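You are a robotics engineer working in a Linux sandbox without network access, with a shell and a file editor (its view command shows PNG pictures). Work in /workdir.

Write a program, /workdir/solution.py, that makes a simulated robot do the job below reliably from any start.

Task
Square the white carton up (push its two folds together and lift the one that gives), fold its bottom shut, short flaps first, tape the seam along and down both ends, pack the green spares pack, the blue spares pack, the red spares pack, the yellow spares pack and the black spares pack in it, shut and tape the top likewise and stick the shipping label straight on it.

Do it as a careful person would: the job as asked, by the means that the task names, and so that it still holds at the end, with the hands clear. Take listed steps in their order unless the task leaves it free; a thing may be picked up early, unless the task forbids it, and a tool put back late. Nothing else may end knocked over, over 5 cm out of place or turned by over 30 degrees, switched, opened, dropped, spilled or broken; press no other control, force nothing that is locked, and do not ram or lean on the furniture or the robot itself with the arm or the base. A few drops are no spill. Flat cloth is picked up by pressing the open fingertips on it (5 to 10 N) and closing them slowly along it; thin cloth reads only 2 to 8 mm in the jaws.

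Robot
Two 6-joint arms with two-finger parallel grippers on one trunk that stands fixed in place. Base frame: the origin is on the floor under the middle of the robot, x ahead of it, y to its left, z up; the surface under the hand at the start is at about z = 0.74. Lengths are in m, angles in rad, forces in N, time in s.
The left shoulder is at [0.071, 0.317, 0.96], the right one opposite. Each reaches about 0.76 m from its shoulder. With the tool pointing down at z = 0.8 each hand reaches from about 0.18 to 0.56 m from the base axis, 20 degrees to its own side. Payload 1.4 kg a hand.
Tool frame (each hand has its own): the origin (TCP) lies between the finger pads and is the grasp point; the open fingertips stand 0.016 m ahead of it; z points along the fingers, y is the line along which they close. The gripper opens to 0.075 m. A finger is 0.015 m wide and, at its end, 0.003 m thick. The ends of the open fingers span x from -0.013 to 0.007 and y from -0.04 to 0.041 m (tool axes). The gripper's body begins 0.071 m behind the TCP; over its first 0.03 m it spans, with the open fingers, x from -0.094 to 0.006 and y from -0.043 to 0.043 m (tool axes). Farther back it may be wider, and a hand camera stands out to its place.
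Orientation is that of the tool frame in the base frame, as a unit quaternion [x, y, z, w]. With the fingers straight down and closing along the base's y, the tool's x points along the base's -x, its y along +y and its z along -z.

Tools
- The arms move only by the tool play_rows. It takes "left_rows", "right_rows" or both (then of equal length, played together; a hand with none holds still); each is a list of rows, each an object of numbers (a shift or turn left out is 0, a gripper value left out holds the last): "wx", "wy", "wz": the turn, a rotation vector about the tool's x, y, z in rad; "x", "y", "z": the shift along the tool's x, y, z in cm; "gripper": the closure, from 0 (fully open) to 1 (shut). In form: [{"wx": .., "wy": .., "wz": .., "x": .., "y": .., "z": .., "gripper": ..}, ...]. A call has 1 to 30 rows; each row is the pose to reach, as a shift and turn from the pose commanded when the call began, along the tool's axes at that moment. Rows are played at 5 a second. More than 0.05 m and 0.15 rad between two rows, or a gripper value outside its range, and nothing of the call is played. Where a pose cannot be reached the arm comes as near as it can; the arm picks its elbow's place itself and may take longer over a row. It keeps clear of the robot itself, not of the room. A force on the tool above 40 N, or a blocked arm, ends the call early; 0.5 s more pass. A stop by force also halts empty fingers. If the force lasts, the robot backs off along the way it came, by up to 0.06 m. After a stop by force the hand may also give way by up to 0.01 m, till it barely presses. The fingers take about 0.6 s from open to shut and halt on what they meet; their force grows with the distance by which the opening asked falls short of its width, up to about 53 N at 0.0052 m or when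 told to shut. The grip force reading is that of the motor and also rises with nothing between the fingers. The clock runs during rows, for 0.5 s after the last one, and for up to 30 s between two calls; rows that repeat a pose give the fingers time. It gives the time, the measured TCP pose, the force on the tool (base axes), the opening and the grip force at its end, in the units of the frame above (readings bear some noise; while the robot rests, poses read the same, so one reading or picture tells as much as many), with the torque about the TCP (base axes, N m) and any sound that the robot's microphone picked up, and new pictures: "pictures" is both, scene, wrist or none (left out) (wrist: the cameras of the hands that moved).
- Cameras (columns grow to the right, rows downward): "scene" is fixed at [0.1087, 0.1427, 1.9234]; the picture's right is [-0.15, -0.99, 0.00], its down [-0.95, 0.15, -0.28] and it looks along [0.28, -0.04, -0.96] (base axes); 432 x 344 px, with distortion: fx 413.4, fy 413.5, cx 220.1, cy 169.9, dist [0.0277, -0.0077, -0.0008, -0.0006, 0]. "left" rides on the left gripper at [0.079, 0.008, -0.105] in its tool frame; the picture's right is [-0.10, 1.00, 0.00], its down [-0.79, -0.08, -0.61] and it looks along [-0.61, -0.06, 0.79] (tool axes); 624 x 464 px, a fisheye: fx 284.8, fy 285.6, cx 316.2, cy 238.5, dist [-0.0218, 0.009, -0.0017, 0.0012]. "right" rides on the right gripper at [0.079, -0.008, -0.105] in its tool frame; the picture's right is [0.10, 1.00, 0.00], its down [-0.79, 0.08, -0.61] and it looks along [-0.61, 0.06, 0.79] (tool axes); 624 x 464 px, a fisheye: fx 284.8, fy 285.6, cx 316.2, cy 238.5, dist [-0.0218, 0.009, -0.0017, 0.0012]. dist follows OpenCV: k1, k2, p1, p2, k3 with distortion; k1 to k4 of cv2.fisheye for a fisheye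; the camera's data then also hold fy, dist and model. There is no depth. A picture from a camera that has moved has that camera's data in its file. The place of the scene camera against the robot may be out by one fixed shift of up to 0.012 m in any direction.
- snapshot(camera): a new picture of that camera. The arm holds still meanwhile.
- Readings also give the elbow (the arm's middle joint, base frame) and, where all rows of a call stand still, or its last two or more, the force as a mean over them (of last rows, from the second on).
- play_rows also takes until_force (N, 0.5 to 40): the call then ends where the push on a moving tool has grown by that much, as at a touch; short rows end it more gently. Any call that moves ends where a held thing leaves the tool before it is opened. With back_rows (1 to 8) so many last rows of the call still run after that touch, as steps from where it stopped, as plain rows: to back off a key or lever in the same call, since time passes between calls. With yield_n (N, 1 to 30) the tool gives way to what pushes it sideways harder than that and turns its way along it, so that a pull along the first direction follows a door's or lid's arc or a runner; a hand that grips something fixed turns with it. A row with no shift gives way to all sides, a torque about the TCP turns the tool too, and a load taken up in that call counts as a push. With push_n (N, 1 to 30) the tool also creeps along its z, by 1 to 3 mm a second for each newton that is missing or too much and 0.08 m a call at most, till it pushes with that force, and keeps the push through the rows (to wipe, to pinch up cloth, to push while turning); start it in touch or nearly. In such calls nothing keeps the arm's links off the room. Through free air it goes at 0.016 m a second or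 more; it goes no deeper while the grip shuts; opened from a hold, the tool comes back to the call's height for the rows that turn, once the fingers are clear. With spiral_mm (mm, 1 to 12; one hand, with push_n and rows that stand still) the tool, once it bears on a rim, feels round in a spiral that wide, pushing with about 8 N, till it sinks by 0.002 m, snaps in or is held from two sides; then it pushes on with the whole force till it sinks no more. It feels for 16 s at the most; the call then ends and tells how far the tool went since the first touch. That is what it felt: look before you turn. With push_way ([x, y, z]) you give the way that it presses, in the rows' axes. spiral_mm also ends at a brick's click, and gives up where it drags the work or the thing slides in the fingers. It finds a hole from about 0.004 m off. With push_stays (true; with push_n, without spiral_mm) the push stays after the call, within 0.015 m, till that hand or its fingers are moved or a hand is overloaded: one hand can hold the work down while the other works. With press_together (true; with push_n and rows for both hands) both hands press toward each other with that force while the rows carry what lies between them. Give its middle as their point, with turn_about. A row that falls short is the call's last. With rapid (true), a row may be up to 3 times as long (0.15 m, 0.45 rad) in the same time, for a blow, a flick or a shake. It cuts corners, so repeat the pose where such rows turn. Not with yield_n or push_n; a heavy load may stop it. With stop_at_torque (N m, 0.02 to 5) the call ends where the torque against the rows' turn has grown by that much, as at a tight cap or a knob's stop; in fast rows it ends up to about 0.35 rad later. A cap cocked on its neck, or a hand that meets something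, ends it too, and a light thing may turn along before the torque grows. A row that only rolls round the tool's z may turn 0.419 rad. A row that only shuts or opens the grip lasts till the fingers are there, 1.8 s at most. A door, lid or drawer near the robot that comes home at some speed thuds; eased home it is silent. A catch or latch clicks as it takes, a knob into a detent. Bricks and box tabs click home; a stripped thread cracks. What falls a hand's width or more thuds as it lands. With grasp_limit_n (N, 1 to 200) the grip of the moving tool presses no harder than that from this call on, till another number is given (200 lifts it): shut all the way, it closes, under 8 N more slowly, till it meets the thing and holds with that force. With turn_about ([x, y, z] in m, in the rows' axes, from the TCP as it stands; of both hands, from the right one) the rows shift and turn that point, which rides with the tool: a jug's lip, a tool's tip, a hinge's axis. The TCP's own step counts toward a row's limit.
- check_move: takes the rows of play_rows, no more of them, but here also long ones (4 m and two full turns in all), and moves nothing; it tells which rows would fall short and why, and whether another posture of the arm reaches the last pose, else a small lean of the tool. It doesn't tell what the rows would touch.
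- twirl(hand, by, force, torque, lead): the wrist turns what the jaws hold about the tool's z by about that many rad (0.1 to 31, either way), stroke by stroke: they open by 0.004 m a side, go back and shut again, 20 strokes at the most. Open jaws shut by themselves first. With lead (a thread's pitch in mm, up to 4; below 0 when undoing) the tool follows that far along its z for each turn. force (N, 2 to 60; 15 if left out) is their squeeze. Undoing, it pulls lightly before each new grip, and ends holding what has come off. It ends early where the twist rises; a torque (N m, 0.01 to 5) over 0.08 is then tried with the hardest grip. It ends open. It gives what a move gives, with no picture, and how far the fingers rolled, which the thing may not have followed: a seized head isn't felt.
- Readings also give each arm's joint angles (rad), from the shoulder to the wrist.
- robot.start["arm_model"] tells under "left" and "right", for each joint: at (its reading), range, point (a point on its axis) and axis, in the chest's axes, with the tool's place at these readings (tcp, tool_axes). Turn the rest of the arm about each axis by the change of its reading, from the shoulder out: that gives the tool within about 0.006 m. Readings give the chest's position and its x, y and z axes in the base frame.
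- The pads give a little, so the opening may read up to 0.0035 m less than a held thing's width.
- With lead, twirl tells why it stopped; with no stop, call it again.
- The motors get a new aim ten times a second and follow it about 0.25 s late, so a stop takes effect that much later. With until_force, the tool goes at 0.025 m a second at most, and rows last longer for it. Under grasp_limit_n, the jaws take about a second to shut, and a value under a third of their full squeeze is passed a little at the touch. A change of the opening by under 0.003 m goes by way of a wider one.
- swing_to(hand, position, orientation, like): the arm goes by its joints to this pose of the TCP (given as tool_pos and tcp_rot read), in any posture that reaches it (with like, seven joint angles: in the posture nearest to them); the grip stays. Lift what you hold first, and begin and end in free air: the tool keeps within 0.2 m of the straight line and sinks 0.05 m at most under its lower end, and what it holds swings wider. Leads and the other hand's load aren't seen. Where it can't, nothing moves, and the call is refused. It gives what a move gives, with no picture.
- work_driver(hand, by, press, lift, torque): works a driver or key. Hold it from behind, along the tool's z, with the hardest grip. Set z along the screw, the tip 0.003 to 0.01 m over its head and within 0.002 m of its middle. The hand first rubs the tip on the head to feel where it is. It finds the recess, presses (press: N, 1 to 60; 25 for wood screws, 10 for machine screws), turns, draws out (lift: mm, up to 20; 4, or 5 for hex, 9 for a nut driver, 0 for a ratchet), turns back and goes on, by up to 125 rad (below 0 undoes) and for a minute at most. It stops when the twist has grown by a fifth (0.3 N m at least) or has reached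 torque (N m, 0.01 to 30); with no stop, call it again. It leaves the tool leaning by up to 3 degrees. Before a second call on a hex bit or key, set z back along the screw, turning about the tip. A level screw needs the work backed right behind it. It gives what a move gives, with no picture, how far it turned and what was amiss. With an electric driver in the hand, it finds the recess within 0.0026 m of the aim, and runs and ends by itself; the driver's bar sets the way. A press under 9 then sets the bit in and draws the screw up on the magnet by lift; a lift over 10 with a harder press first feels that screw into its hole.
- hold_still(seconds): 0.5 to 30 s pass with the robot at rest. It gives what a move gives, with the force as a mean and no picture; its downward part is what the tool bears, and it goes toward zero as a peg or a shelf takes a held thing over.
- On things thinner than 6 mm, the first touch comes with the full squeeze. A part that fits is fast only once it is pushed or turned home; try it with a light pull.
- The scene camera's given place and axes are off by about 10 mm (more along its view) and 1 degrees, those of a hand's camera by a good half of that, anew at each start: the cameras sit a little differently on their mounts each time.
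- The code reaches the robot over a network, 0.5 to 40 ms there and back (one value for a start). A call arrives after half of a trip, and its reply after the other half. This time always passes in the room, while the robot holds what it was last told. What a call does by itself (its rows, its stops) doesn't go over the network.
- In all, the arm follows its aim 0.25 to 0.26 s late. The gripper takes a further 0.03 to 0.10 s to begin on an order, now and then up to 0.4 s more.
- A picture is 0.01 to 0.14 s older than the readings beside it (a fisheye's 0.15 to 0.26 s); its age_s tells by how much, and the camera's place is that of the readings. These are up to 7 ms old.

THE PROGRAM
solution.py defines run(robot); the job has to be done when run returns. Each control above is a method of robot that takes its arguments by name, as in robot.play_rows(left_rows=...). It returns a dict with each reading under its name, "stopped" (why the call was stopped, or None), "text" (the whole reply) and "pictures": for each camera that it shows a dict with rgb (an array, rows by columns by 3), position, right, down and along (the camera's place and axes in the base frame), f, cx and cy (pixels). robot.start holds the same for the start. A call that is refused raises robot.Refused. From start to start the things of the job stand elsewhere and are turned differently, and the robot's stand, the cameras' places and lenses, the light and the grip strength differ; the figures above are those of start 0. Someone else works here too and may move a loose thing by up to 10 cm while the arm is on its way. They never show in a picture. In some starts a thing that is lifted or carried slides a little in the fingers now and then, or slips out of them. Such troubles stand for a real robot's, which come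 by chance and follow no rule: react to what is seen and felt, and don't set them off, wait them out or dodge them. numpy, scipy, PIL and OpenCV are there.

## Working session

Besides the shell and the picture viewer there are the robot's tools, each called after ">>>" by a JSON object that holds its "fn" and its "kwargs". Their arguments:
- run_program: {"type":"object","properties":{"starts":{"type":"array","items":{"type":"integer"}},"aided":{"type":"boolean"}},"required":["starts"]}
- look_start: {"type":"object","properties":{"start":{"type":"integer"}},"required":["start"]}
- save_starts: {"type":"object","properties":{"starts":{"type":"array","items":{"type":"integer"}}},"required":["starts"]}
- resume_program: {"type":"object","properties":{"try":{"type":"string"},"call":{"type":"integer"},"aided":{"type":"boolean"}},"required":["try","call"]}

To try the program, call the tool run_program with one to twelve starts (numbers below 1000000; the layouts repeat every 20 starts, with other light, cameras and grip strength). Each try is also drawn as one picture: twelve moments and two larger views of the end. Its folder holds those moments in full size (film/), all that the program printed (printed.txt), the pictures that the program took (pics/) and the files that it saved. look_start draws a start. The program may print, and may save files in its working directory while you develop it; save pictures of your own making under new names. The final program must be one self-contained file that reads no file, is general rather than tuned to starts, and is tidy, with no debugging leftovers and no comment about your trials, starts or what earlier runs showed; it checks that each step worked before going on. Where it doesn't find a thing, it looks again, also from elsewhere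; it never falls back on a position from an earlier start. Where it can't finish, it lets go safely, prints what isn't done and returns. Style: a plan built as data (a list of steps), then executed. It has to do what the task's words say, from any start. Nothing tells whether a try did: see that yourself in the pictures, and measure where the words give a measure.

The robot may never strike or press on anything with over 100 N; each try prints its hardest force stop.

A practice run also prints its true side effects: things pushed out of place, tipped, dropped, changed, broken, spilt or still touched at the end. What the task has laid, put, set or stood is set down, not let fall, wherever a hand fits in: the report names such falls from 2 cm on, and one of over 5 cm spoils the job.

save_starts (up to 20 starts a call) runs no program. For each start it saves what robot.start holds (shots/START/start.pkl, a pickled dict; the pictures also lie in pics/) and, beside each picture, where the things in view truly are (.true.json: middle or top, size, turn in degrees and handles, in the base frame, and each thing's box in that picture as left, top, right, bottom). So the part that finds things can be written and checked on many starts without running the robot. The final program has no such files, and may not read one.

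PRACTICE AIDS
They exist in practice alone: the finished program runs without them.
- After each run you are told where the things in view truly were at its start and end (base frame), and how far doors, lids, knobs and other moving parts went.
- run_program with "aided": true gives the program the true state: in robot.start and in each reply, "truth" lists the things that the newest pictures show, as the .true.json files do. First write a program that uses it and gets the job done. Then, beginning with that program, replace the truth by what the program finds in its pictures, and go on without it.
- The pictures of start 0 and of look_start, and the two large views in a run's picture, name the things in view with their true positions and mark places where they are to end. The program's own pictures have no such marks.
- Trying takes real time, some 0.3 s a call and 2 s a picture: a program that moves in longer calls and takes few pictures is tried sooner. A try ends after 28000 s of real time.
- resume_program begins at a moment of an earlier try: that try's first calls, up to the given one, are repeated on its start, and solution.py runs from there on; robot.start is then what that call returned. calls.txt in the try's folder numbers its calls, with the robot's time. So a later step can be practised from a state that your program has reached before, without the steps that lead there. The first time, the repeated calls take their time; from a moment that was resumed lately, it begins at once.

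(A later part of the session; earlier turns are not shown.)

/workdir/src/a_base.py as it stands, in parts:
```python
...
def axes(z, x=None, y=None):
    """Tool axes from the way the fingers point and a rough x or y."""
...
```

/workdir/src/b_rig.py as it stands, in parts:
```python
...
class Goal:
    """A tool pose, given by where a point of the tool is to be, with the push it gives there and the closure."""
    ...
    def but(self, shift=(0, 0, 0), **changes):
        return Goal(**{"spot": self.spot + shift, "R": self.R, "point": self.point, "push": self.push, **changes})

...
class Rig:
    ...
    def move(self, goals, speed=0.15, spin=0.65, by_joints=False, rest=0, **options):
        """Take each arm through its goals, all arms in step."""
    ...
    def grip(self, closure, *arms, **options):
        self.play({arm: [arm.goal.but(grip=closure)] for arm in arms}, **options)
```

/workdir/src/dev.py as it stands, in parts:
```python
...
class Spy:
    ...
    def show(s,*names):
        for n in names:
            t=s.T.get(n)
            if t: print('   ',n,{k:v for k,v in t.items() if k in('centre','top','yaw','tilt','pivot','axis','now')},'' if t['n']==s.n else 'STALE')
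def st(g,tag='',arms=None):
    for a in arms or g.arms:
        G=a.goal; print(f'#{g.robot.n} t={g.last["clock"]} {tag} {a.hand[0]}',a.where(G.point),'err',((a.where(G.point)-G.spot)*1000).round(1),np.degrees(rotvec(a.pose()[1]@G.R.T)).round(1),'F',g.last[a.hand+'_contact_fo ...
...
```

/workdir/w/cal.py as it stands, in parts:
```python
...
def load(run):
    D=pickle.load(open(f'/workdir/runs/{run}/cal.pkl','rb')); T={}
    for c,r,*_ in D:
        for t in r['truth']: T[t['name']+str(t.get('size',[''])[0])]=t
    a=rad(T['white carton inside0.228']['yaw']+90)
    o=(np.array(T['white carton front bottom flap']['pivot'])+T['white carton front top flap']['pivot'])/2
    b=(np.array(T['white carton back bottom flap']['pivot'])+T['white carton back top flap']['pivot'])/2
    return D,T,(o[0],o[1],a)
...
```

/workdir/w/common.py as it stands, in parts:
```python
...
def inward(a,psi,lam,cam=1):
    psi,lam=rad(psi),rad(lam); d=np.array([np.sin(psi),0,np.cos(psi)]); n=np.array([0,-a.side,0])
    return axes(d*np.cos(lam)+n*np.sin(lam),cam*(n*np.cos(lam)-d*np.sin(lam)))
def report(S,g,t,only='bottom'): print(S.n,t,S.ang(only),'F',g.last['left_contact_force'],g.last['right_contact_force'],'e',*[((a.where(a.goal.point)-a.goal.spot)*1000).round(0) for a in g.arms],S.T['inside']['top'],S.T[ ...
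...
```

```bash
cd /workdir; cat src/dev.py w/common.py w/dry.py; cat runs/041_start0/solution.py
```

```text
from b_rig import *
import sys,time,pickle,glob,os,traceback,copy
np.set_printoptions(precision=3,suppress=True,linewidth=200)
class Spy:
    """wraps robot: logs and keeps truth"""
    def __init__(s,robot):
        s.r=robot; s.start=robot.start; s.Refused=robot.Refused; s.T={}; s.n=0; s.log=[]; s.upd(robot.start); s.t0=time.time()
    def upd(s,r):
        for t in r.get('truth',[]):
            n=t['name'].replace('white carton ','')
            if n=='spares pack': n={0.09:'green',0.085:'blue',0.075:'red',0.062:'yellow',0.06:'black'}.get(max(t['size']),n)
            t['n']=s.n; s.T[n]=t
    def __getattr__(s,name):
        if name.startswith('__'): raise AttributeError(name)
        def f(**kw):
            r=getattr(s.r,name)(**kw); s.n+=1; s.upd(r)
            s.log.append((s.n,name,kw,{k:v for k,v in r.items() if k not in('pictures',)}))
            for k in r:
                if 'sound' in k or 'heard' in k or 'short' in k: print(f'  #{s.n}',k,r[k])
            return r
        return f
    def ang(s,only=''):
        o=''
        for n,t in sorted(s.T.items()):
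            if 'now' in t and t['n']==s.n and (only in n or 'wall' in n): o+=' '+''.join(w[0] for w in n.split())+f"={t['now']:.0f}"
        return o
    def show(s,*names):
        for n in names:
            t=s.T.get(n)
            if t: print('   ',n,{k:v for k,v in t.items() if k in('centre','top','yaw','tilt','pivot','axis','now')},'' if t['n']==s.n else 'STALE')
def st(g,tag='',arms=None):
    for a in arms or g.arms:
        G=a.goal; print(f'#{g.robot.n} t={g.last["clock"]} {tag} {a.hand[0]}',a.where(G.point),'err',((a.where(G.point)-G.spot)*1000).round(1),np.degrees(rotvec(a.pose()[1]@G.R.T)).round(1),'F',g.last[a.hand+'_contact_force'],'w',a.width,'m %.2f'%a.margin(G))
def tip(spot,R,**k): return Goal(spot,R,TIP,**k)
def session(fn):
    """decorator: builds spy and rig, restores the arms on resume, saves logs"""
    def run(robot):
        S=Spy(robot); marks=[]
        key=lambda r:np.r_[r['clock']*.002,r['left_tool_pos'],r['right_tool_pos'],r['left_gripper_width'],r['right_gripper_width']]
        if robot.start.get('clock',0)>0:
            best=(9,None)
            for f in sorted(glob.glob('/workdir/runs/*/arms.pkl'))[-60:]:
                for k,*a in pickle.load(open(f,'rb')):
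                    d=np.abs(k-key(robot.start)).max()
                    if d<=best[0]: best=(d,a)
            if best[0]>.003: print('NO AIM',best[0])
            g=Rig.__new__(Rig); g.robot=S; g.arms,S.n,T=best[1]; S.T={**T,**S.T}; g.left,g.right=g.arms; g.note(robot.start)
        else:
            g=Rig(S); g.last=robot.start
            for k,e in pickle.load(open('/workdir/w/errors.pkl','rb')):
                if np.abs(k-robot.start['pictures']['scene']['position']).max()<1e-4:
                    for a in g.arms: a.errors=e[a.hand]; a.goal=Goal(*a.pose())
        def w(*a,_f=g.play,**k):
            try: _f(*a,**k)
            finally: marks.append((key(g.last),copy.deepcopy(g.arms),S.n,dict(S.T)))
        g.play=w; g.snap=lambda *c:[S.snapshot(camera=x) for x in c]
        try: fn(S,g)
        except Exception: print([f'{f.name}:{f.lineno}' for f in traceback.extract_tb(sys.exc_info()[2])],repr(sys.exc_info()[1])[:200])
        finally:
            pickle.dump(marks,open('arms.pkl','wb')); pickle.dump(S.log,open('log.pkl','wb')); print('real',round(time.time()-S.t0))
    return run
import sys; sys.path.insert(0,'/workdir/src')
from dev import *
X,Y,_=np.eye(3)
def lean(a,psi,lam):
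    psi,lam=rad(psi),rad(lam); d=np.array([np.sin(psi),0,np.cos(psi)]); n=np.array([0,-a.side,0])
    return axes(d*np.cos(lam)+n*np.sin(lam),[np.cos(psi),0,-np.sin(psi)])
def inward(a,psi,lam,cam=1):
    psi,lam=rad(psi),rad(lam); d=np.array([np.sin(psi),0,np.cos(psi)]); n=np.array([0,-a.side,0])
    return axes(d*np.cos(lam)+n*np.sin(lam),cam*(n*np.cos(lam)-d*np.sin(lam)))
def report(S,g,t,only='bottom'): print(S.n,t,S.ang(only),'F',g.last['left_contact_force'],g.last['right_contact_force'],'e',*[((a.where(a.goal.point)-a.goal.spot)*1000).round(0) for a in g.arms],S.T['inside']['top'],S.T['inside']['yaw'])
class A0:
    def __init__(s,h): s.hand=h; s.side=SIDE[h]
    def q(s,G): return joints_for(s.hand,G.p,G.R)
    def margin(s,G):
        q,sp=s.q(G); return min(np.min(q-Q_LOW),np.min(Q_HIGH-q))+min(sp,0)
    def say(s,G,t=''): print(t,s.hand,np.degrees(s.q(G)[0]).round(),'m %.2f'%s.margin(G))
"""dry.py [try call]: runs solution.py on an echo robot, prints small reach margins"""
import sys,pickle,copy,importlib.util,traceback,io,contextlib,os
sys.path[:0]=['/workdir/src','/workdir/w']
from dev import *
import b_rig
class Echo:
    class Refused(Exception): pass
    def __init__(s,start): s.start=start; s.r={k:v for k,v in start.items()}
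    def play_rows(s,**kw):
        for h in SIDE:
            if h+'_rows' in kw:
                rows=kw[h+'_rows']; w=rows[-1]; R=Rot.from_quat(s.r[h+'_tcp_rot']).as_matrix()
                s.r[h+'_tool_pos']=np.array(s.r[h+'_tool_pos'])+R@[w.get(k,0)/100 for k in'xyz']; s.r[h+'_tcp_rot']=Rot.from_matrix(R@turned([w.get('w'+k,0) for k in'xyz'])).as_quat()
        s.r['clock']+=len(rows)/5+.5; return dict(s.r,stopped=None)
    def swing_to(s,hand,position,orientation,**k): s.r[hand+'_tool_pos']=position; s.r[hand+'_tcp_rot']=orientation; return dict(s.r,stopped=None)
    def snapshot(s,**k): return dict(s.r,stopped=None)
    hold_still=snapshot
start=pickle.load(open('/workdir/shots/0/start.pkl','rb'))
if len(sys.argv)>2:
    for n,name,kw,r in pickle.load(open(f'/workdir/runs/{sys.argv[1]}/log.pkl','rb')):
        if n<=int(sys.argv[2]) and 'clock' in r: start.update(r)
low={}; order=b_rig.Arm.order
def spy(arm,goal):
    q,m=arm.motors(goal); f=[f for f in traceback.extract_stack() if f.filename.endswith('solution.py')][0]; k=(f.lineno,arm.hand)
    if m<low.get(k,(.15,))[0]: low[k]=(round(m,2),np.degrees(q).round(),goal.spot)
    try: return order(arm,goal)
    except Trouble: P,R=arm_points(arm.hand,q); return P[4],R
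b_rig.Arm.order=spy
sp=importlib.util.spec_from_file_location('s','/workdir/solution.py'); m=importlib.util.module_from_spec(sp); sp.loader.exec_module(m)
os.chdir('/tmp'); o=io.StringIO(); E=Echo(start)
with contextlib.redirect_stdout(o): m.run(E)
print(*o.getvalue().splitlines()[-2:],sep='\n'); print('sim seconds',round(E.r['clock']-start['clock']))
for k,v in low.items(): print(k,*v)
import sys; sys.path.insert(0,'/workdir/w')
from common import *
@session
def run(S,g):
    L,R=g.arms; c=np.array([.45,-.04,.9265]); Q=rz(rad(18)); rep=lambda t:report(S,g,t)
    def G(p,Rr,point=TIP,push=(0,0,0),**k): return Goal(c+Q@p,Q@Rr,point,Q@push,**k)
    def on(s,al,y,r,d=0): return np.array([s*(.087-r*np.sin(rad(al))+d*np.cos(rad(al))),y,r*np.cos(rad(al))+d*np.sin(rad(al))])
    def pinch(s,al,out=0,d=0,**k): return G(on(s,al,(.102 if s>0 else .11)+out,.064,d),inward(L,180-s*al,*((45,1) if s>0 else (80,-1))),(0,0,0),**k)
    def find():
        nonlocal c,Q
        g.snap('scene'); T=S.T['inside']; c=np.r_[T['top'][:2],.9265]; Q=rz(rad(T['yaw']+90))
    def press(s,al,d=0,f=0,**k): return G(on(s,al,-.07,.064,.002+d),inward(R,165,18,-1),push=-UP*f,**k)
    def crease(s):
        g.move({R:press(s,80,.045,grip=1),L:pinch(s,81,push=-2*UP)},speed=.08); rep('bent')
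        g.move({R:[press(s,80,.005),press(s,80,0,6)]},speed=.06); rep('both')
        g.move({L:pinch(s,80,0,.003,grip=.85)},rest=2); g.move({L:pinch(s,80,.05,.003)},speed=.08); rep('out')
        g.move({R:press(s,90,0,12)},speed=.05); rep('flat')
    g.move({R:press(1,80,.05,grip=1),L:pinch(1,58,push=-2*UP)},by_joints=True,speed=.1); rep('dragged')
    crease(1)
    g.move({L:pinch(1,42,.12,grip=.4).but(UP*.05,grip=.4)}); find()
    g.move({L:pinch(-1,0,.09).but(UP*.03)},by_joints=True); g.move({L:pinch(-1,0,.05)},rest=2); g.snap('scene','left')
    g.move({L:pinch(-1,0)},speed=.08); g.grip(1,L); rep('near')
    g.move({L:[pinch(-1,al) for al in(30,60)]},speed=.05); rep(60)
    g.move({R:press(1,90,.065)},speed=.08)
    crease(-1)
    g.move({R:[press(-1,90,.06),press(-1,90,.06).but(-Y*.15)]},speed=.08); find(); rep('free')
    def seam(y,z,f=0,**k): return G([0,y,.002+z],inward(L,180,20,-1),push=-UP*f,**k)
    g.move({L:seam(.17,.085,grip=0)},by_joints=True); g.move({L:seam(.09,.07)},rest=2); g.snap('left')
    for z,f in((.035,0),(.02,14),(0,20),(0,14)): g.move({L:seam(.09,z,f)},speed=.05); rep(z)
    g.snap('scene','left'); find()
    a=rad(-75); h=Goal(np.array([0.29,-0.33,0.769])+rz(a)[:,0]*.015,rz(a+np.pi)@DOWN)
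    g.move({R:h.but(UP*.1,grip=0)},by_joints=True); g.move({R:h},speed=.08); g.grip(1,R)
    R.load=(3.8,np.array([.07,0,0])); g.move({R:h.but(UP*.2)},rest=2)
    ROL=np.array([0.187,0.03,0.0])
    def gun(y,z,gam,f=(0,0,0)): return G([.004,y,z],axes(X,[0,np.sin(rad(gam)),-np.cos(rad(gam))]),ROL,f)
    g.move({R:[gun(-.27,0,0)]},by_joints=True,rest=2)
    g.move({R:[gun(-.17,-.055,10)]},rest=2); st(g,'hover',[R])
    g.snap('scene','left','right'); S.show('red tape gun')
```

```bash
cd /workdir; ls runs/041_start0/pics runs/041_start0/film; cat runs/041_start0/printed.txt | cut -c1-220; cat w/m.py; cat src/c_cam.py src/d_see.py
```

```text
runs/041_start0/film:
00_132s.png
01_140s.png
02_145s.png
03_151s.png
04_161s.png
05_167s.png
06_177s.png
07_177s.png
08_177s.png
09_190s.png
10_192s.png
11_192s.png

runs/041_start0/pics:
120_scene.json
120_scene.png
123_scene.json
123_scene.png
124_left.json
124_left.png
136_scene.json
136_scene.png
139_left.json
139_left.png
145_scene.json
145_scene.png
146_left.json
146_left.png
147_scene.json
147_scene.png
155_scene.json
155_scene.png
156_left.json
156_left.png
157_right.json
157_right.png
88 dragged  bbf=57 bw=92 fbf=0 lbf=86 lw=88 rbf=89 rw=88 F [3.6, -1.6, 2.3] [-5.8, -2.7, -3.3] e [-2. -2.  0.] [ 0. -1. -1.] [0.439, -0.035, 0.921] -74.0
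89 bent  bbf=79 bw=92 fbf=0 lbf=89 lw=88 rbf=90 rw=88 F [-1.3, 1.9, 10.2] [5.1, 3.2, 2.4] e [-2. -1.  1.] [-0.  1. -2.] [0.441, -0.034, 0.921] -73.0
90 both  bbf=79 bw=92 fbf=0 lbf=89 lw=88 rbf=90 rw=88 F [0.6, 0.5, 7.9] [1.8, 0.8, 10.7] e [-2. -1.  2.] [-6. -3. -1.] [0.441, -0.034, 0.921] -73.0
92 out  bbf=80 bw=92 fbf=0 lbf=89 lw=88 rbf=90 rw=88 F [1.7, -0.2, -2.6] [-1.3, -0.4, 5.1] e [ 1.  1. -2.] [-5. -2. -1.] [0.442, -0.034, 0.921] -73.0
93 flat  bbf=90 bw=92 fbf=0 lbf=90 lw=88 rbf=90 rw=88 F [3.2, -0.8, -2.0] [0.0, -0.4, 15.5] e [ 0. -0. -2.] [-7. -2. -3.] [0.442, -0.034, 0.921] -73.0
101 near  bbf=90 bw=92 fbf=-1 lbf=90 lw=88 rbf=90 F [0.6, 0.0, 1.0] [-1.3, -0.8, 15.7] e [ 1. -1. -2.] [-6. -1. -4.] [0.443, -0.034, 0.921] -73.0
102 60  bbf=90 bw=91 fbf=57 lbf=90 lw=89 rbf=90 F [-1.5, 0.6, 3.0] [-1.7, -1.0, 14.9] e [2. 0. 1.] [-4. -0. -4.] [0.447, -0.034, 0.921] -74.0
104 bent  bbf=53 bw=91 fbf=80 lbf=89 lw=89 rbf=89 F [-2.2, -1.2, 4.6] [2.9, 1.0, 0.8] e [0. 1. 1.] [-3. -1. -0.] [0.442, -0.035, 0.921] -74.0
105 both  bbf=53 bw=91 fbf=82 lbf=89 lw=89 rbf=89 F [-1.1, -0.7, 1.6] [-0.9, -0.2, 10.5] e [ 0.  1. -1.] [-6. -4. -4.] [0.442, -0.034, 0.921] -74.0
107 out  bbf=53 bw=92 fbf=83 lbf=90 lw=88 rbf=89 F [1.1, -1.6, -2.4] [-1.6, -0.2, 5.1] e [1. 1. 2.] [-6. -2. -5.] [0.442, -0.032, 0.921] -74.0
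108 flat  bbf=53 bw=92 fbf=90 lbf=90 lw=88 rbf=90 F [0.2, -0.3, -1.2] [-2.4, 0.3, 19.4] e [-0.  1.  2.] [-5. -2. -4.] [0.444, -0.031, 0.921] -74.0
110 free  bbf=53 bw=92 fbf=48 lbf=89 lw=88 rbf=89 F [1.1, -0.4, -1.5] [-0.7, 0.3, -1.2] e [-0.  1.  2.] [-1.  0.  0.] [0.454, -0.03, 0.921] -71.0
114 0.035  bbf=53 bw=91 fbf=44 lbf=88 lw=89 rbf=88 rw=89 F [4.7, -3.0, 2.3] [-0.5, -0.1, -0.6] e [-2.  3. -2.] [-1.  0.  1.] [0.471, -0.046, 0.921] -76.0
115 0.02  bbf=53 bw=91 fbf=54 lbf=88 lw=89 rbf=88 rw=89 F [-0.3, 0.3, 4.9] [-0.9, 0.5, -1.3] e [-11.   9.  -9.] [-1.  0.  1.] [0.471, -0.046, 0.921] -77.0
116 0  bbf=59 bw=91 fbf=76 lbf=89 lw=89 rbf=89 rw=89 F [-2.2, 1.6, 25.8] [-0.8, 0.3, -1.3] e [-18.  11.  -5.] [-1.  0.  1.] [0.471, -0.046, 0.921] -77.0
117 0  bbf=59 bw=91 fbf=76 lbf=89 lw=89 rbf=89 rw=89 F [-4.7, 4.2, 18.6] [0.0, 0.6, -0.7] e [-17.   9.  -3.] [-1.  1.  1.] [0.472, -0.046, 0.921] -77.0
#126 t=191.6 hover r [ 0.513 -0.209  0.871] err [-0.7  1.5 -0.8] [0.3 0.5 0.2] F [-0.2, -0.7, -1.5] w 0.0218 m 0.63
    red tape gun {'centre': [0.533, -0.275, 0.999], 'yaw': 104.0, 'tilt': 90} 
real 106
#!/usr/bin/env python3
"""montage: m.py out cols scale files..."""
import sys,cv2,numpy as np,os
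out,cols,sc=sys.argv[1],int(sys.argv[2]),float(sys.argv[3])
ims=[]
for f in sys.argv[4:]:
    im=cv2.imread(f)
    if im is None: continue
    W=int(624*sc);H=int(464*sc)
    s=min(W/im.shape[1],H/im.shape[0])
    im=cv2.resize(im,None,fx=s,fy=s,interpolation=cv2.INTER_CUBIC if s>1 else cv2.INTER_AREA)
    c=np.zeros((H,W,3),np.uint8); c[:im.shape[0],:im.shape[1]]=im[:H,:W]
    cv2.putText(c,os.path.basename(f)[:-4],(3,14),0,.5,(0,255,255),1)
    ims.append(c)
while len(ims)%cols: ims.append(ims[0]*0)
cv2.imwrite(out,np.vstack([np.hstack(ims[i:i+cols]) for i in range(0,len(ims),cols)]))
from a_base import *


class Camera:
    """A picture with its lens and its place in the base frame."""

    def __init__(self, picture):
        self.rgb = np.ascontiguousarray(picture["rgb"])
        self.p = np.array(picture["position"], float)
        u, _, vt = np.linalg.svd(np.c_[picture["right"], picture["down"], picture["along"]])
        self.R = u @ vt
        self.f = np.array([picture["f"], picture.get("fy", picture["f"])])
        self.c = np.array([picture["cx"], picture["cy"]])
        self.k = np.r_[picture.get("dist", []), np.zeros(5)][:5]
        self.fisheye = picture.get("model") == "fisheye"

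    def pixels(self, points):
        v = (np.asarray(points, float) - self.p) @ self.R
        k = self.k
        if self.fisheye:
            r = np.hypot(v[..., 0], v[..., 1]) + 1e-12
            t = np.arctan2(r, v[..., 2])
            t2 = t * t
            n = v[..., :2] * (t * (1 + t2 * (k[0] + t2 * (k[1] + t2 * (k[2] + t2 * k[3])))) / r)[..., None]
        else:
            x, y = v[..., 0] / v[..., 2], v[..., 1] / v[..., 2]
            r2 = x * x + y * y
            s = 1 + r2 * (k[0] + r2 * (k[1] + r2 * k[4]))
            n = np.stack([x * s + 2 * k[2] * x * y + k[3] * (r2 + 2 * x * x),
                          y * s + 2 * k[3] * x * y + k[2] * (r2 + 2 * y * y)], -1)
        return n * self.f + self.c

    def rays(self, pixels):
        pixels = np.asarray(pixels, float)
        n = ((pixels - self.c) / self.f).reshape(-1, 2)
        k = self.k
        if self.fisheye:
            d = np.linalg.norm(n, axis=1) + 1e-12
            t = d
            for _ in range(6):
                t2 = t * t
                t = d / (1 + t2 * (k[0] + t2 * (k[1] + t2 * (k[2] + t2 * k[3]))))
            v = np.c_[n * (np.sin(t) / d)[:, None], np.cos(t)]
        else:
            v = np.c_[cv2.undistortPoints(n[:, None], np.eye(3), k)[:, 0], np.ones(len(n))]
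            v /= np.linalg.norm(v, axis=1)[:, None]
        return (v @ self.R.T).reshape(pixels.shape[:-1] + (3,))

    def on_level(self, pixels, z):
        d = self.rays(pixels)
        return self.p + d * ((z - self.p[2]) / d[..., 2])[..., None]

    def sample(self, points, image=None):
        uv = self.pixels(points).astype(np.float32)
        return cv2.remap(self.rgb if image is None else image, uv[..., 0], uv[..., 1], cv2.INTER_LINEAR)
from c_cam import *
from scipy.optimize import least_squares


def frame(x, y, z=TABLE, yaw=0.0):
    return np.array([x, y, z]), rz(yaw)


def block(size, middle=(0, 0, 0)):
    """The eight corners of a box."""
    return (np.indices((2, 2, 2)).reshape(3, -1).T - 0.5) * size + middle


def placed(points, x, y, yaw, z=TABLE):
    return np.asarray(points, float) @ rz(yaw).T + [x, y, z]


class View(Camera):
    """A picture with maps of what looks like bare table and what like white card."""

    def __init__(self, picture):
        super().__init__(picture)
        self.log = np.log(cv2.GaussianBlur(self.rgb.astype(np.float32), (0, 0), 0.7) + 2)
        smooth = cv2.GaussianBlur(self.log, (0, 0), 0.8)
        green = smooth @ np.float32([-0.6, 1, -0.4])
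        lit = (smooth[..., 1] > np.log(70)) & (np.abs(smooth[..., 0] - smooth[..., 2] + 0.07) < 0.22)
        counts, bins = np.histogram(green[lit], np.arange(0.085, 0.2, 0.005))
        like = lit & (np.abs(green - bins[np.argmax(np.convolve(counts, np.ones(5), "same"))]) < 0.02)
        self.table_colour = np.median(smooth[like], 0) if like.sum() > 2000 else np.log(np.float32([120, 141, 129]))
        self.tint = smooth - self.table_colour
        green = self.tint @ np.float32([-0.6, 1, -0.4])
        warm = self.tint[..., 0] - self.tint[..., 2]
        light = self.tint[..., 1]
        near = lambda value, width: np.clip(2 - 2 * np.abs(value) / width, 0, 1)
        self.table = near(green - 0.015, 0.09) * near(warm, 0.2) * near(light + 0.15, 0.8)
        self.card = near(green + 0.115, 0.085) * near(warm - 0.03, 0.25) * np.clip((light + 0.5) / 0.2, 0, 1)

    def silhouette(self, corners):
        """The pairs of corners that bound a convex body in this picture."""
        d = corners - self.p
        d /= np.linalg.norm(d, axis=1)[:, None]
        d = d @ axes(d.sum(0), self.R[:, 0] + self.R[:, 1] * 0.01)
        ring = cv2.convexHull((1000 * d[:, :2] / np.maximum(d[:, 2:], 0.02)).astype(np.float32), returnPoints=False)[:, 0]
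        return np.c_[ring, np.roll(ring, -1)]

    def marks(self, corners, pairs, spacing=0.008):
        """Points along edges: their pair of corners, pixel and the outward normal in the picture."""
        a, b = corners[pairs[:, 0]], corners[pairs[:, 1]]
        counts = np.round(np.linalg.norm(b - a, axis=1) / spacing).astype(int)
        edge = np.repeat(np.arange(len(pairs)), counts)
        share = np.concatenate([(np.arange(n) + 1) / (n + 1) for n in counts])[:, None]
        points = a[edge] + share * (b - a)[edge]
        uv = self.pixels(points)
        along = self.pixels(points + 1e-3 * (b - a)[edge]) - uv
        normal = along[:, ::-1] * [1, -1] / np.linalg.norm(along, axis=1)[:, None]
        return pairs[edge], uv, normal

    def profile(self, image, uv, normal, offsets):
        grid = (uv[:, None] + normal[:, None] * np.asarray(offsets)[..., None]).astype(np.float32)
        return cv2.remap(image, grid[..., 0], grid[..., 1], cv2.INTER_LINEAR)

    def edges(self, corners, inside, outside, reach, pairs=None, spacing=0.008):
        """Where the picture goes from one map to the other near a body's edges: corner pairs and rays (camera axes)."""
        pairs, uv, normal = self.marks(corners, self.silhouette(corners) if pairs is None else pairs, spacing)
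        steps = np.arange(-reach, reach + 1.0)
        score = np.minimum(sum(self.profile(inside, uv, normal, steps - k) for k in (2.5, 3.5, 5)),
                           sum(self.profile(outside, uv, normal, steps + k) for k in (2.5, 3.5, 5))) / 3
        slope = np.linalg.norm(self.profile(self.log, uv, normal, steps + 0.7) - self.profile(self.log, uv, normal, steps - 0.7), axis=2)
        worth = (score > 0.45) * score * np.sqrt(slope) * (1 - 0.3 * (steps / reach) ** 2)
        best = np.argmax(worth[:, 1:-1], 1) + 1
        row = np.arange(len(uv))
        low, top, high = (slope[row, best + k] for k in (-1, 0, 1))
        found = (worth[row, best] > 0) & (top > 0.03)
        shift = steps[best] + np.clip(0.5 * (high - low) / np.maximum(2 * top - low - high, 1e-6), -1, 1)
        if not found.any():
            return pairs[found], np.zeros((0, 3))
        return pairs[found], self.rays((uv + normal * shift[:, None])[found]) @ self.R


def misses(corners, p, R, found):
    """By what angle the rays pass the edges they were matched with."""
    pairs, rays = found
    n = np.cross(corners[pairs[:, 0]] - p, corners[pairs[:, 1]] - p)
    return np.einsum("ij,ij->i", n, rays @ R.T) / np.linalg.norm(n, axis=1)


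def soft(r):
    """Residuals in units of their noise, with the outliers flattened."""
    return np.sign(r) * np.sqrt(2 * np.log1p(0.5 * r * r))
```

View /workdir/start0/pics/000_scene.png

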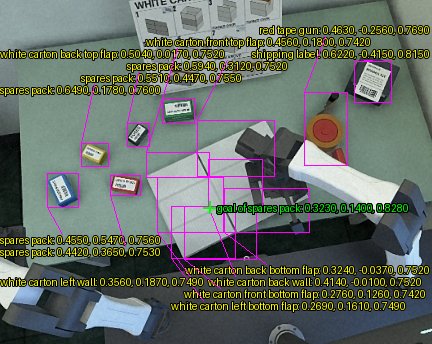

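```bash
cd /workdir; d=runs/041_start0; python3 w/m.py w/a.png 3 0.8 $d/pics/136_scene.png $d/pics/139_left.png $d/pics/146_left.png $d/pics/155_scene.png $d/pics/157_right.png $d/film/11_192s.png
```

```text
(no output)
```

View /workdir/w/a.png

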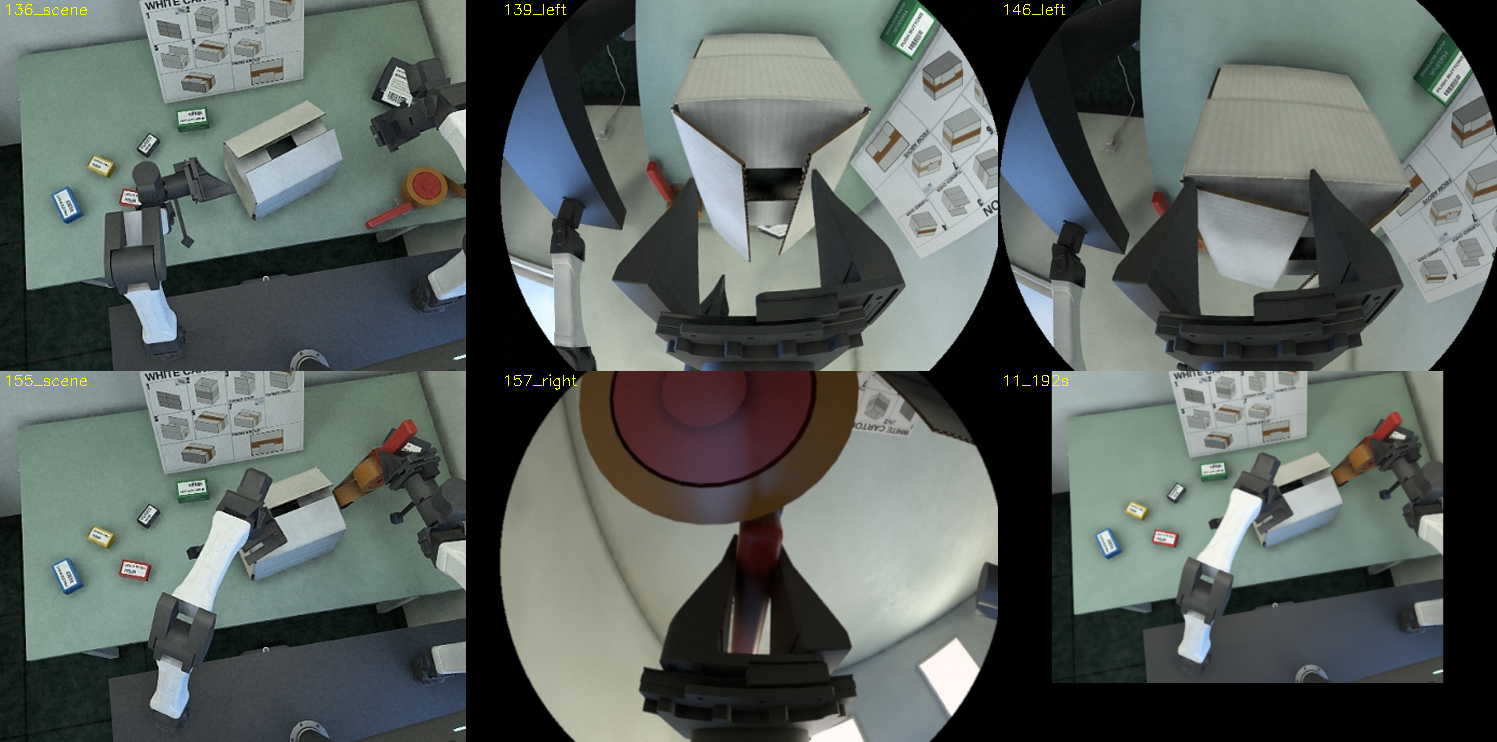

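```bash
cd /workdir; cat > w/lg.py <<'E'
import sys,pickle,glob
d=glob.glob(f'/workdir/runs/{sys.argv[1]}*')[0]
for n,name,kw,r in pickle.load(open(d+'/log.pkl','rb')):
    if int(sys.argv[2])<=n<=int(sys.argv[3]):
        T={t['name'].replace('white carton ',''):t for t in r.get('truth',[])}
        print(n,name,r.get('clock'),[(T[k].get('top'),T[k].get('yaw')) for k in T if k=='inside'],{''.join(w[0] for w in k.split()):t['now'] for k,t in T.items() if 'now' in t},r.get('left_tool_pos'),r.get('left_contact_force'))
E
python3 w/lg.py 041 107 117; python3 - <<'E'
import pickle
for n,name,kw,r in pickle.load(open('/workdir/runs/041_start0/log.pkl','rb')):
    if n==111:
        for t in r['truth']: print(t)
E
```

```text
107 play_rows 163.1 [([0.442, -0.032, 0.921], -74.0)] {'rbf': 89.1, 'fbf': 83.2, 'lw': 87.8, 'lbf': 89.6, 'bbf': 53.0, 'bw': 92.2, 'ltf': -0.0, 'ftf': -1.4} [0.373, 0.1162, 0.9441] [1.1, -1.6, -2.4]
108 play_rows 164.0 [([0.444, -0.031, 0.921], -74.0)] {'rbf': 90.1, 'fbf': 90.3, 'lw': 87.8, 'lbf': 90.0, 'bbf': 53.0, 'bw': 92.2, 'ltf': -0.0, 'ftf': -3.3} [0.3718, 0.1165, 0.9438] [0.2, -0.3, -1.2]
109 play_rows 167.3 [([0.454, -0.03, 0.921], -71.0)] {'lw': 88.3, 'lbf': 88.6, 'ltf': -0.0, 'fbf': 48.2, 'rbf': 88.7, 'bbf': 53.0, 'bw': 91.7, 'ftf': -1.0} [0.3718, 0.1165, 0.9439] [1.1, -0.4, -1.5]
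110 snapshot None [([0.454, -0.03, 0.921], -71.0)] {'lw': 88.3, 'lbf': 88.6, 'ltf': -0.0, 'fbf': 48.2, 'rbf': 88.7, 'bbf': 53.0, 'bw': 91.7, 'ftf': -1.0} None None
111 play_rows 171.8 [([0.471, -0.046, 0.921], -76.0)] {'lbf': 87.8, 'rbf': 88.2, 'lw': 89.0, 'fbf': 43.6, 'bbf': 52.7, 'ltf': -0.0, 'bw': 91.0} [0.3985, 0.1347, 1.0307] [1.1, -0.6, -1.7]
112 play_rows 173.4 [([0.471, -0.046, 0.921], -76.0)] {'lbf': 87.8, 'fbf': 43.6, 'lw': 89.0, 'bbf': 52.7, 'rbf': 88.2, 'bw': 91.0, 'ltf': -0.0, 'ftf': 0.1} [0.421, 0.0618, 1.0129] [-4.6, 2.8, -4.2]
113 snapshot None [([0.471, -0.046, 0.921], -76.0)] {'lbf': 87.8, 'fbf': 43.6, 'lw': 89.0, 'bbf': 52.7, 'rbf': 88.2, 'rw': 89.0, 'bw': 91.0, 'ltf': -0.0} None None
114 play_rows 174.7 [([0.471, -0.046, 0.921], -76.0)] {'lbf': 87.8, 'lw': 89.0, 'fbf': 43.6, 'bbf': 52.8, 'rbf': 88.2, 'rw': 89.0, 'ltf': -0.0, 'bw': 91.0} [0.4182, 0.0655, 0.9775] [4.7, -3.0, 2.3]
115 play_rows 175.6 [([0.471, -0.046, 0.921], -77.0)] {'lbf': 88.1, 'lw': 89.2, 'fbf': 53.9, 'bbf': 53.2, 'rbf': 88.1, 'rw': 89.2, 'ltf': -0.0, 'bw': 90.8} [0.4103, 0.0714, 0.9555] [-0.3, 0.3, 4.9]
116 play_rows 176.5 [([0.471, -0.046, 0.921], -77.0)] {'lbf': 89.1, 'lw': 89.3, 'fbf': 75.9, 'bbf': 58.9, 'ltf': -0.0, 'rbf': 88.8, 'rw': 89.3, 'bw': 90.7} [0.4031, 0.0734, 0.9393] [-2.2, 1.6, 25.8]
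117 play_rows 177.2 [([0.472, -0.046, 0.921], -77.0)] {'lbf': 89.1, 'lw': 89.3, 'fbf': 75.9, 'bbf': 58.8, 'ltf': -0.0, 'rbf': 88.8, 'rw': 89.3, 'bw': 90.7} [0.4042, 0.0715, 0.9415] [-4.7, 4.2, 18.6]
{'name': 'white carton', 'centre': [0.386, -0.067, 0.876], 'size': [0.24, 0.101, 0.004], 'yaw': -76.0, 'tilt': 90, 'foot_top_z': [0.826, 0.927], 'n': 111}
{'name': 'spares pack', 'centre': [0.649, 0.178, 0.76], 'size': [0.09, 0.052, 0.04], 'yaw': 89.0, 'tilt': 0, 'foot_top_z': [0.74, 0.78], 'n': 111}
{'name': 'white carton inside', 'top': [0.471, -0.046, 0.921], 'size': [0.228, 0.158], 'yaw': -76.0, 'n': 111}
{'name': 'spares pack', 'centre': [0.455, 0.547, 0.756], 'size': [0.085, 0.05, 0.032], 'yaw': 20.0, 'tilt': 0, 'foot_top_z': [0.74, 0.772], 'n': 111}
{'name': 'spares pack', 'centre': [0.442, 0.365, 0.753], 'size': [0.075, 0.045, 0.026], 'yaw': -110.0, 'tilt': 0, 'foot_top_z': [0.74, 0.766], 'n': 111}
{'name': 'spares pack', 'centre': [0.551, 0.447, 0.755], 'size': [0.062, 0.04, 0.03], 'yaw': -124.0, 'tilt': 0, 'foot_top_z': [0.74, 0.77], 'n': 111}
{'name': 'spares pack', 'centre': [0.594, 0.312, 0.752], 'size': [0.06, 0.036, 0.024], 'yaw': -43.0, 'tilt': 0, 'foot_top_z': [0.74, 0.764], 'n': 111}
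{'name': 'shipping label', 'centre': [0.622, -0.415, 0.815], 'size': [0.076, 0.114, 0.0], 'yaw': -126.0, 'tilt': 0, 'foot_top_z': [0.814, 0.816], 'n': 111}
{'name': 'white carton left bottom flap', 'centre': [0.451, 0.029, 0.925], 'handles': [[0.486, 0.001, 0.926]], 'moves': 'turns', 'axis': [0.98, 0.22, 0.0], 'pivot': [0.442, 0.071, 0.923], 'now': 87.8, 'shut_open': [90.0, 0.0], 'n': 111}
{'name': 'white carton right bottom flap', 'centre': [0.49, -0.124, 0.925], 'handles': [[0.456, -0.096, 0.926]], 'moves': 'turns', 'axis': [-0.98, -0.22, 0.0], 'pivot': [0.5, -0.166, 0.923], 'now': 88.2, 'shut_open': [90.0, 0.0], 'n': 111}
{'name': 'white carton left wall', 'centre': [0.442, 0.071, 0.876], 'moves': 'turns', 'axis': [0.0, 0.0, 1.0], 'pivot': [0.525, 0.088, 0.876], 'now': 89.0, 'shut_open': [90.0, 0.0], 'n': 111}
{'name': 'white carton front bottom flap', 'centre': [0.415, -0.06, 0.958], 'handles': [[0.429, -0.016, 0.984]], 'moves': 'turns', 'axis': [-0.24, 0.97, 0.0], 'pivot': [0.386, -0.067, 0.927], 'now': 43.6, 'shut_open': [90.0, 0.0], 'n': 111}
{'name': 'white carton back bottom flap', 'centre': [0.522, -0.037, 0.953], 'handles': [[0.505, -0.081, 0.974]], 'moves': 'turns', 'axis': [0.24, -0.97, 0.0], 'pivot': [0.556, -0.028, 0.927], 'now': 52.7, 'shut_open': [90.0, 0.0], 'n': 111}
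{'name': 'white carton left top flap', 'centre': [0.442, 0.071, 0.787], 'handles': [[0.442, 0.071, 0.752]], 'moves': 'turns', 'axis': [-0.98, -0.22, 0.0], 'pivot': [0.442, 0.071, 0.83], 'now': -0.0, 'shut_open': [90.0, 0.0], 'n': 111}
{'name': 'white carton back wall', 'centre': [0.556, -0.028, 0.876], 'moves': 'turns', 'axis': [0.0, 0.0, 1.0], 'pivot': [0.582, -0.145, 0.876], 'now': 91.0, 'shut_open': [90.0, 0.0], 'n': 111}
{'name': 'red tape gun', 'centre': [0.322, -0.383, 0.769], 'size': [0.307, 0.125, 0.058], 'yaw': -74.0, 'tilt': 0, 'foot_top_z': [0.74, 0.798], 'handles': [[0.28, -0.297, 0.769]], 'n': 111}
```

```bash
cd /workdir; cat > solution.py <<'E'
import sys; sys.path.insert(0,'/workdir/w')
from common import *
@session
def run(S,g):
    L,R=g.arms; c=np.array([.45,-.04,.9265]); Q=rz(rad(18)); rep=lambda t:report(S,g,t)
    def G(p,Rr,point=TIP,push=(0,0,0),**k): return Goal(c+Q@p,Q@Rr,point,Q@push,**k)
    def on(s,al,y,r,d=0): return np.array([s*(.087-r*np.sin(rad(al))+d*np.cos(rad(al))),y,r*np.cos(rad(al))+d*np.sin(rad(al))])
    def find():
        nonlocal c,Q
        T=S.T['inside']; c=np.r_[T['top'][:2],.9265]; Q=rz(rad(T['yaw']+90))
    find()
    def sweep(al,d=0,f=0,y=.06,r=.065,**k):
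        Rr=inward(L,np.interp(al,[0,50,85],[155,160,180]),20,-1); s=-np.sign(Rr[0,1])
        n=np.array([np.cos(rad(al)),0,-np.sin(rad(al))]); t=-np.array([np.sin(rad(al)),0,np.cos(rad(al))])
        return G(on(-1,al,y,r,.002+d),Rr,(0,s*.0375,.016),f*(n+.25*t*(al<75)),**k)
    g.move({L:L.goal.but(Q@[0,.06,.02]),R:R.goal.but(push=-22*UP)},speed=.08); rep('back')
    g.move({L:L.goal.but(UP*.11)})
    g.move({L:sweep(0,.02).but(UP*.06,grip=0)},by_joints=True)
    g.move({L:sweep(0,.02)},speed=.08); rep('ready')
    for al,f in ((0,0),(12,4),(25,8),(45,9),(65,10),(80,11),(90,13)):
        g.move({L:sweep(al,0,f,r=np.interp(al,[45,90],[.068,.05]))},speed=.04); rep(al)
    g.snap('scene','left')
E
python3 w/dry.py 041_start0 93
```

```text
105 90  bbf=90 bw=92 fbf=0 lbf=90 lw=88 rbf=90 rw=88 F [3.2, -0.8, -2.0] [0.0, -0.4, 15.5] e [ -1.  12. -17.] [-24. -12. -18.] [0.442, -0.034, 0.921] -73.0
real 0
sim seconds 18
(16, 'left') 0.13 [-13.  17. 160. -80.  15. -97.] [0.422 0.126 0.946]
```

>>> {"fn": "resume_program", "kwargs": {"try": "041", "call": 93, "aided": true}}

```text
refused: try: one of 030_start0, 031_start0, 032_start0, 033_start0, 034_start0, 035_start0, 036_start0, 037_start0, 038_start0, 039_start0, 040_start0, 041_start0
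```

>>> {"fn": "resume_program", "kwargs": {"try": "041_start0", "call": 93, "aided": true}}

```text
start 0: the program ran to its end; ended at 162 s after 14 calls; force stops 0; side effects: ship carton back bottom is still touched; ship carton front bottom is still touched; picture: runs/042_start0/film.png
truly, at the start (base frame, m): white carton middle [0.366, 0.153, 0.742], turned -73.0 degrees; spares pack middle [0.649, 0.178, 0.76], turned 89.0 degrees; white carton inside top [0.323, 0.14, 0.828], turned -73.0 degrees; spares pack middle [0.455, 0.547, 0.756], turned 20.0 degrees; spares pack middle [0.442, 0.365, 0.753], turned -110.0 degrees; spares pack middle [0.551, 0.447, 0.755], turned -124.0 degrees; spares pack middle [0.594, 0.312, 0.752], turned -43.0 degrees; shipping label middle [0.622, -0.415, 0.815], turned -126.0 degrees; white carton back bottom flap middle [0.324, -0.037, 0.752], turned to 0.0 degrees (shut 90.0, open 0.0); white carton back wall middle [0.414, -0.01, 0.752], turned to 178.0 degrees (shut 90.0, open 0.0); white carton front bottom flap middle [0.276, 0.126, 0.742], turned to 0.0 degrees (shut 90.0, open 0.0); white carton left bottom flap middle [0.269, 0.161, 0.749], turned to 0.0 degrees (shut 90.0, open 0.0); white carton back top flap middle [0.504, 0.017, 0.752], turned to 0.0 degrees (shut 90.0, open 0.0); white carton left wall middle [0.356, 0.187, 0.749], turned to 2.0 degrees (shut 90.0, open 0.0); white carton front top flap middle [0.456, 0.18, 0.742], turned to 0.0 degrees (shut 90.0, open 0.0); red tape gun middle [0.463, -0.256, 0.769], turned 2.0 degrees
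truly, at the end (base frame, m): white carton middle [0.383, -0.034, 0.876], turned -82.0 degrees; spares pack middle [0.649, 0.178, 0.76], turned 89.0 degrees; white carton inside top [0.469, -0.022, 0.921], turned -82.0 degrees; spares pack middle [0.455, 0.547, 0.756], turned 20.0 degrees; spares pack middle [0.442, 0.365, 0.753], turned -110.0 degrees; spares pack middle [0.551, 0.447, 0.755], turned -124.0 degrees; spares pack middle [0.594, 0.312, 0.752], turned -43.0 degrees; shipping label middle [0.622, -0.415, 0.815], turned -126.0 degrees; white carton right bottom flap middle [0.482, -0.101, 0.923], turned to 90.0 degrees (shut 90.0, open 0.0); white carton left bottom flap middle [0.457, 0.054, 0.923], turned to 90.0 degrees (shut 90.0, open 0.0); white carton front bottom flap middle [0.387, -0.034, 0.97], turned to 4.1 degrees (shut 90.0, open 0.0); white carton back bottom flap middle [0.513, -0.019, 0.926], turned to 90.3 degrees (shut 90.0, open 0.0); white carton right wall middle [0.487, -0.144, 0.876], turned to 88.6 degrees (shut 90.0, open 0.0); white carton left wall middle [0.452, 0.097, 0.876], turned to 88.6 degrees (shut 90.0, open 0.0); white carton back wall middle [0.556, -0.013, 0.876], turned to 91.4 degrees (shut 90.0, open 0.0); white carton right top flap middle [0.487, -0.144, 0.786], turned to 0.0 degrees (shut 90.0, open 0.0)
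truly, parts that move: white carton back bottom flap turns from 90 (shut) to 0 (open) degrees: 0 at the start, 0 to 90.3 on the way, 90.3 at the end; white carton back wall turns from 90 (shut) to 0 (open) degrees: 178 at the start, 91.4 to 178 on the way, 91.4 at the end; white carton front bottom flap turns from 90 (shut) to 0 (open) degrees: 0 at the start, 0 to 11.6 on the way, 4.1 at the end; white carton left bottom flap turns from 90 (shut) to 0 (open) degrees: 0 at the start, 0 to 90.1 on the way, 90 at the end; white carton back top flap turns from 90 (shut) to 0 (open) degrees: 0 at the start, -0.1 to 9 on the way, 8.8 at the end; white carton left wall turns from 90 (shut) to 0 (open) degrees: 2 at the start, 2 to 88.6 on the way, 88.6 at the end; white carton front top flap turns from 90 (shut) to 0 (open) degrees: 0 at the start, -4.9 to 0.2 on the way, -2.9 at the end; white carton right bottom flap turns from 90 (shut) to 0 (open) degrees: 88.9 at the start, 88.9 to 90 on the way, 90 at the end
94 back  bbf=90 bw=92 fbf=0 lbf=90 lw=88 rbf=90 rw=88 F [2.7, -1.9, -2.3] [-0.8, -1.1, 23.5] e [1. 3. 3.] [-8. -2. -9.] [0.444, -0.034, 0.921] -73.0
98 ready  bbf=90 bw=92 fbf=0 lbf=90 lw=88 rbf=90 rw=88 F [1.8, -3.3, 1.1] [-0.2, 0.1, 23.3] e [-2.  3. -1.] [-8. -3. -9.] [0.444, -0.034, 0.921] -73.0
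99 0  bbf=90 bw=92 fbf=0 lbf=90 lw=88 rbf=90 rw=88 F [-3.3, 2.9, -2.3] [-1.6, -1.2, 23.1] e [-0. -0.  0.] [-8. -3. -9.] [0.444, -0.034, 0.921] -73.0
100 12  bbf=90 bw=92 fbf=7 lbf=90 lw=88 rbf=90 rw=88 F [-4.9, 1.3, 0.9] [0.5, -0.6, 22.5] e [4. 2. 0.] [-4. -1. -8.] [0.448, -0.032, 0.921] -73.0
101 25  bbf=90 bw=92 fbf=12 lbf=90 lw=88 rbf=90 rw=88 F [-7.5, 2.6, 1.1] [1.2, 1.5, 18.4] e [ 5.  7. -2.] [ 2.  1. -8.] [0.448, -0.032, 0.921] -73.0
102 45  bbf=90 bw=92 fbf=10 lbf=90 lw=88 rbf=90 rw=88 F [-5.3, -0.6, 4.7] [1.7, 1.6, 17.0] e [-4.  8. -5.] [ 5.  3. -8.] [0.448, -0.032, 0.921] -73.0
103 65  bbf=90 bw=91 fbf=4 lbf=90 lw=89 rbf=90 rw=89 F [-5.5, 0.0, 0.7] [2.2, 1.1, 17.4] e [-14.  10. -10.] [ 6.  3. -8.] [0.448, -0.032, 0.921] -73.0
104 80  bbf=90 bw=91 fbf=2 lbf=90 lw=89 rbf=90 rw=89 F [-9.6, 0.2, 0.7] [2.9, 1.0, 17.2] e [-14.  11.  -8.] [ 6.  3. -8.] [0.448, -0.032, 0.921] -73.0
105 90  bbf=90 bw=91 fbf=4 lbf=90 lw=89 rbf=90 rw=89 F [-4.7, 0.2, 17.8] [1.1, 1.4, 18.1] e [-13.  11.  -1.] [ 6.  3. -8.] [0.448, -0.032, 0.921] -73.0
real 30
```

```bash
cd /workdir; cat > solution.py <<'E'
import sys; sys.path.insert(0,'/workdir/w')
from common import *
@session
def run(S,g):
    L,R=g.arms; c=np.array([.45,-.04,.9265]); Q=rz(rad(18)); rep=lambda t:report(S,g,t)
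    def G(p,Rr,point=TIP,push=(0,0,0),**k): return Goal(c+Q@p,Q@Rr,point,Q@push,**k)
    def find():
        nonlocal c,Q
        T=S.T['inside']; c=np.r_[T['top'][:2],.9265]; Q=rz(rad(T['yaw']+90))
    g.snap('scene'); find()
    def seam(y,z,f=0,**k): return G([0,y,.002+z],inward(L,180,10,-1),push=-UP*f,**k)
    g.move({L:[L.goal.but(Q@[0,.05,.01]),L.goal.but(Q@[0,.05,.09])]})
    g.move({L:seam(.17,.1,grip=0)},by_joints=True); g.move({L:seam(.085,.06)},rest=2); rep('above')
    for z,f in((.035,0),(.02,7),(0,12)): g.move({L:seam(.085,z,f)},speed=.05); rep(z)
    g.move({R:R.goal.but(UP*.03,push=(0,0,0)),L:seam(.085,0,22)},speed=.05); rep('R up')
    g.move({R:R.goal.but([0,-.15,.04])}); rep('R off')
    g.snap('scene','left'); find()
    a=rad(-75); h=Goal(np.array([0.29,-0.33,0.769])+rz(a)[:,0]*.015,rz(a+np.pi)@DOWN)
    g.move({R:h.but(UP*.1,grip=0)},by_joints=True); g.move({R:h},speed=.08); g.grip(1,R)
    R.load=(3.8,np.array([.07,0,0])); g.move({R:h.but(UP*.2)},rest=2)
    ROL=np.array([0.187,0.03,0.0])
    def gun(y,z,gam,f=(0,0,0)): return G([.004,y,z],axes(X,[0,np.sin(rad(gam)),-np.cos(rad(gam))]),ROL,f)
    g.move({R:[gun(-.27,0,0)]},by_joints=True,rest=2)
    g.move({R:[gun(-.17,-.055,10)]},rest=2); st(g,'hover',[R])
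    g.snap('left','scene'); S.show('red tape gun')
E
python3 w/dry.py 041_start0 108
```

```text
    red tape gun {'centre': [0.322, -0.383, 0.769], 'yaw': -74.0, 'tilt': 0} STALE
real 0
sim seconds 27
(12, 'left') -0.01 [  6.   9. 121.  21.  88. -21.] [0.359 0.16  1.031]
(13, 'left') -0.06 [-35.  44.  37.  91.   6.  37.] [0.421 0.051 0.988]
(14, 'left') -0.01 [-35.  42.  42.  88.   6.  37.] [0.421 0.051 0.98 ]
```

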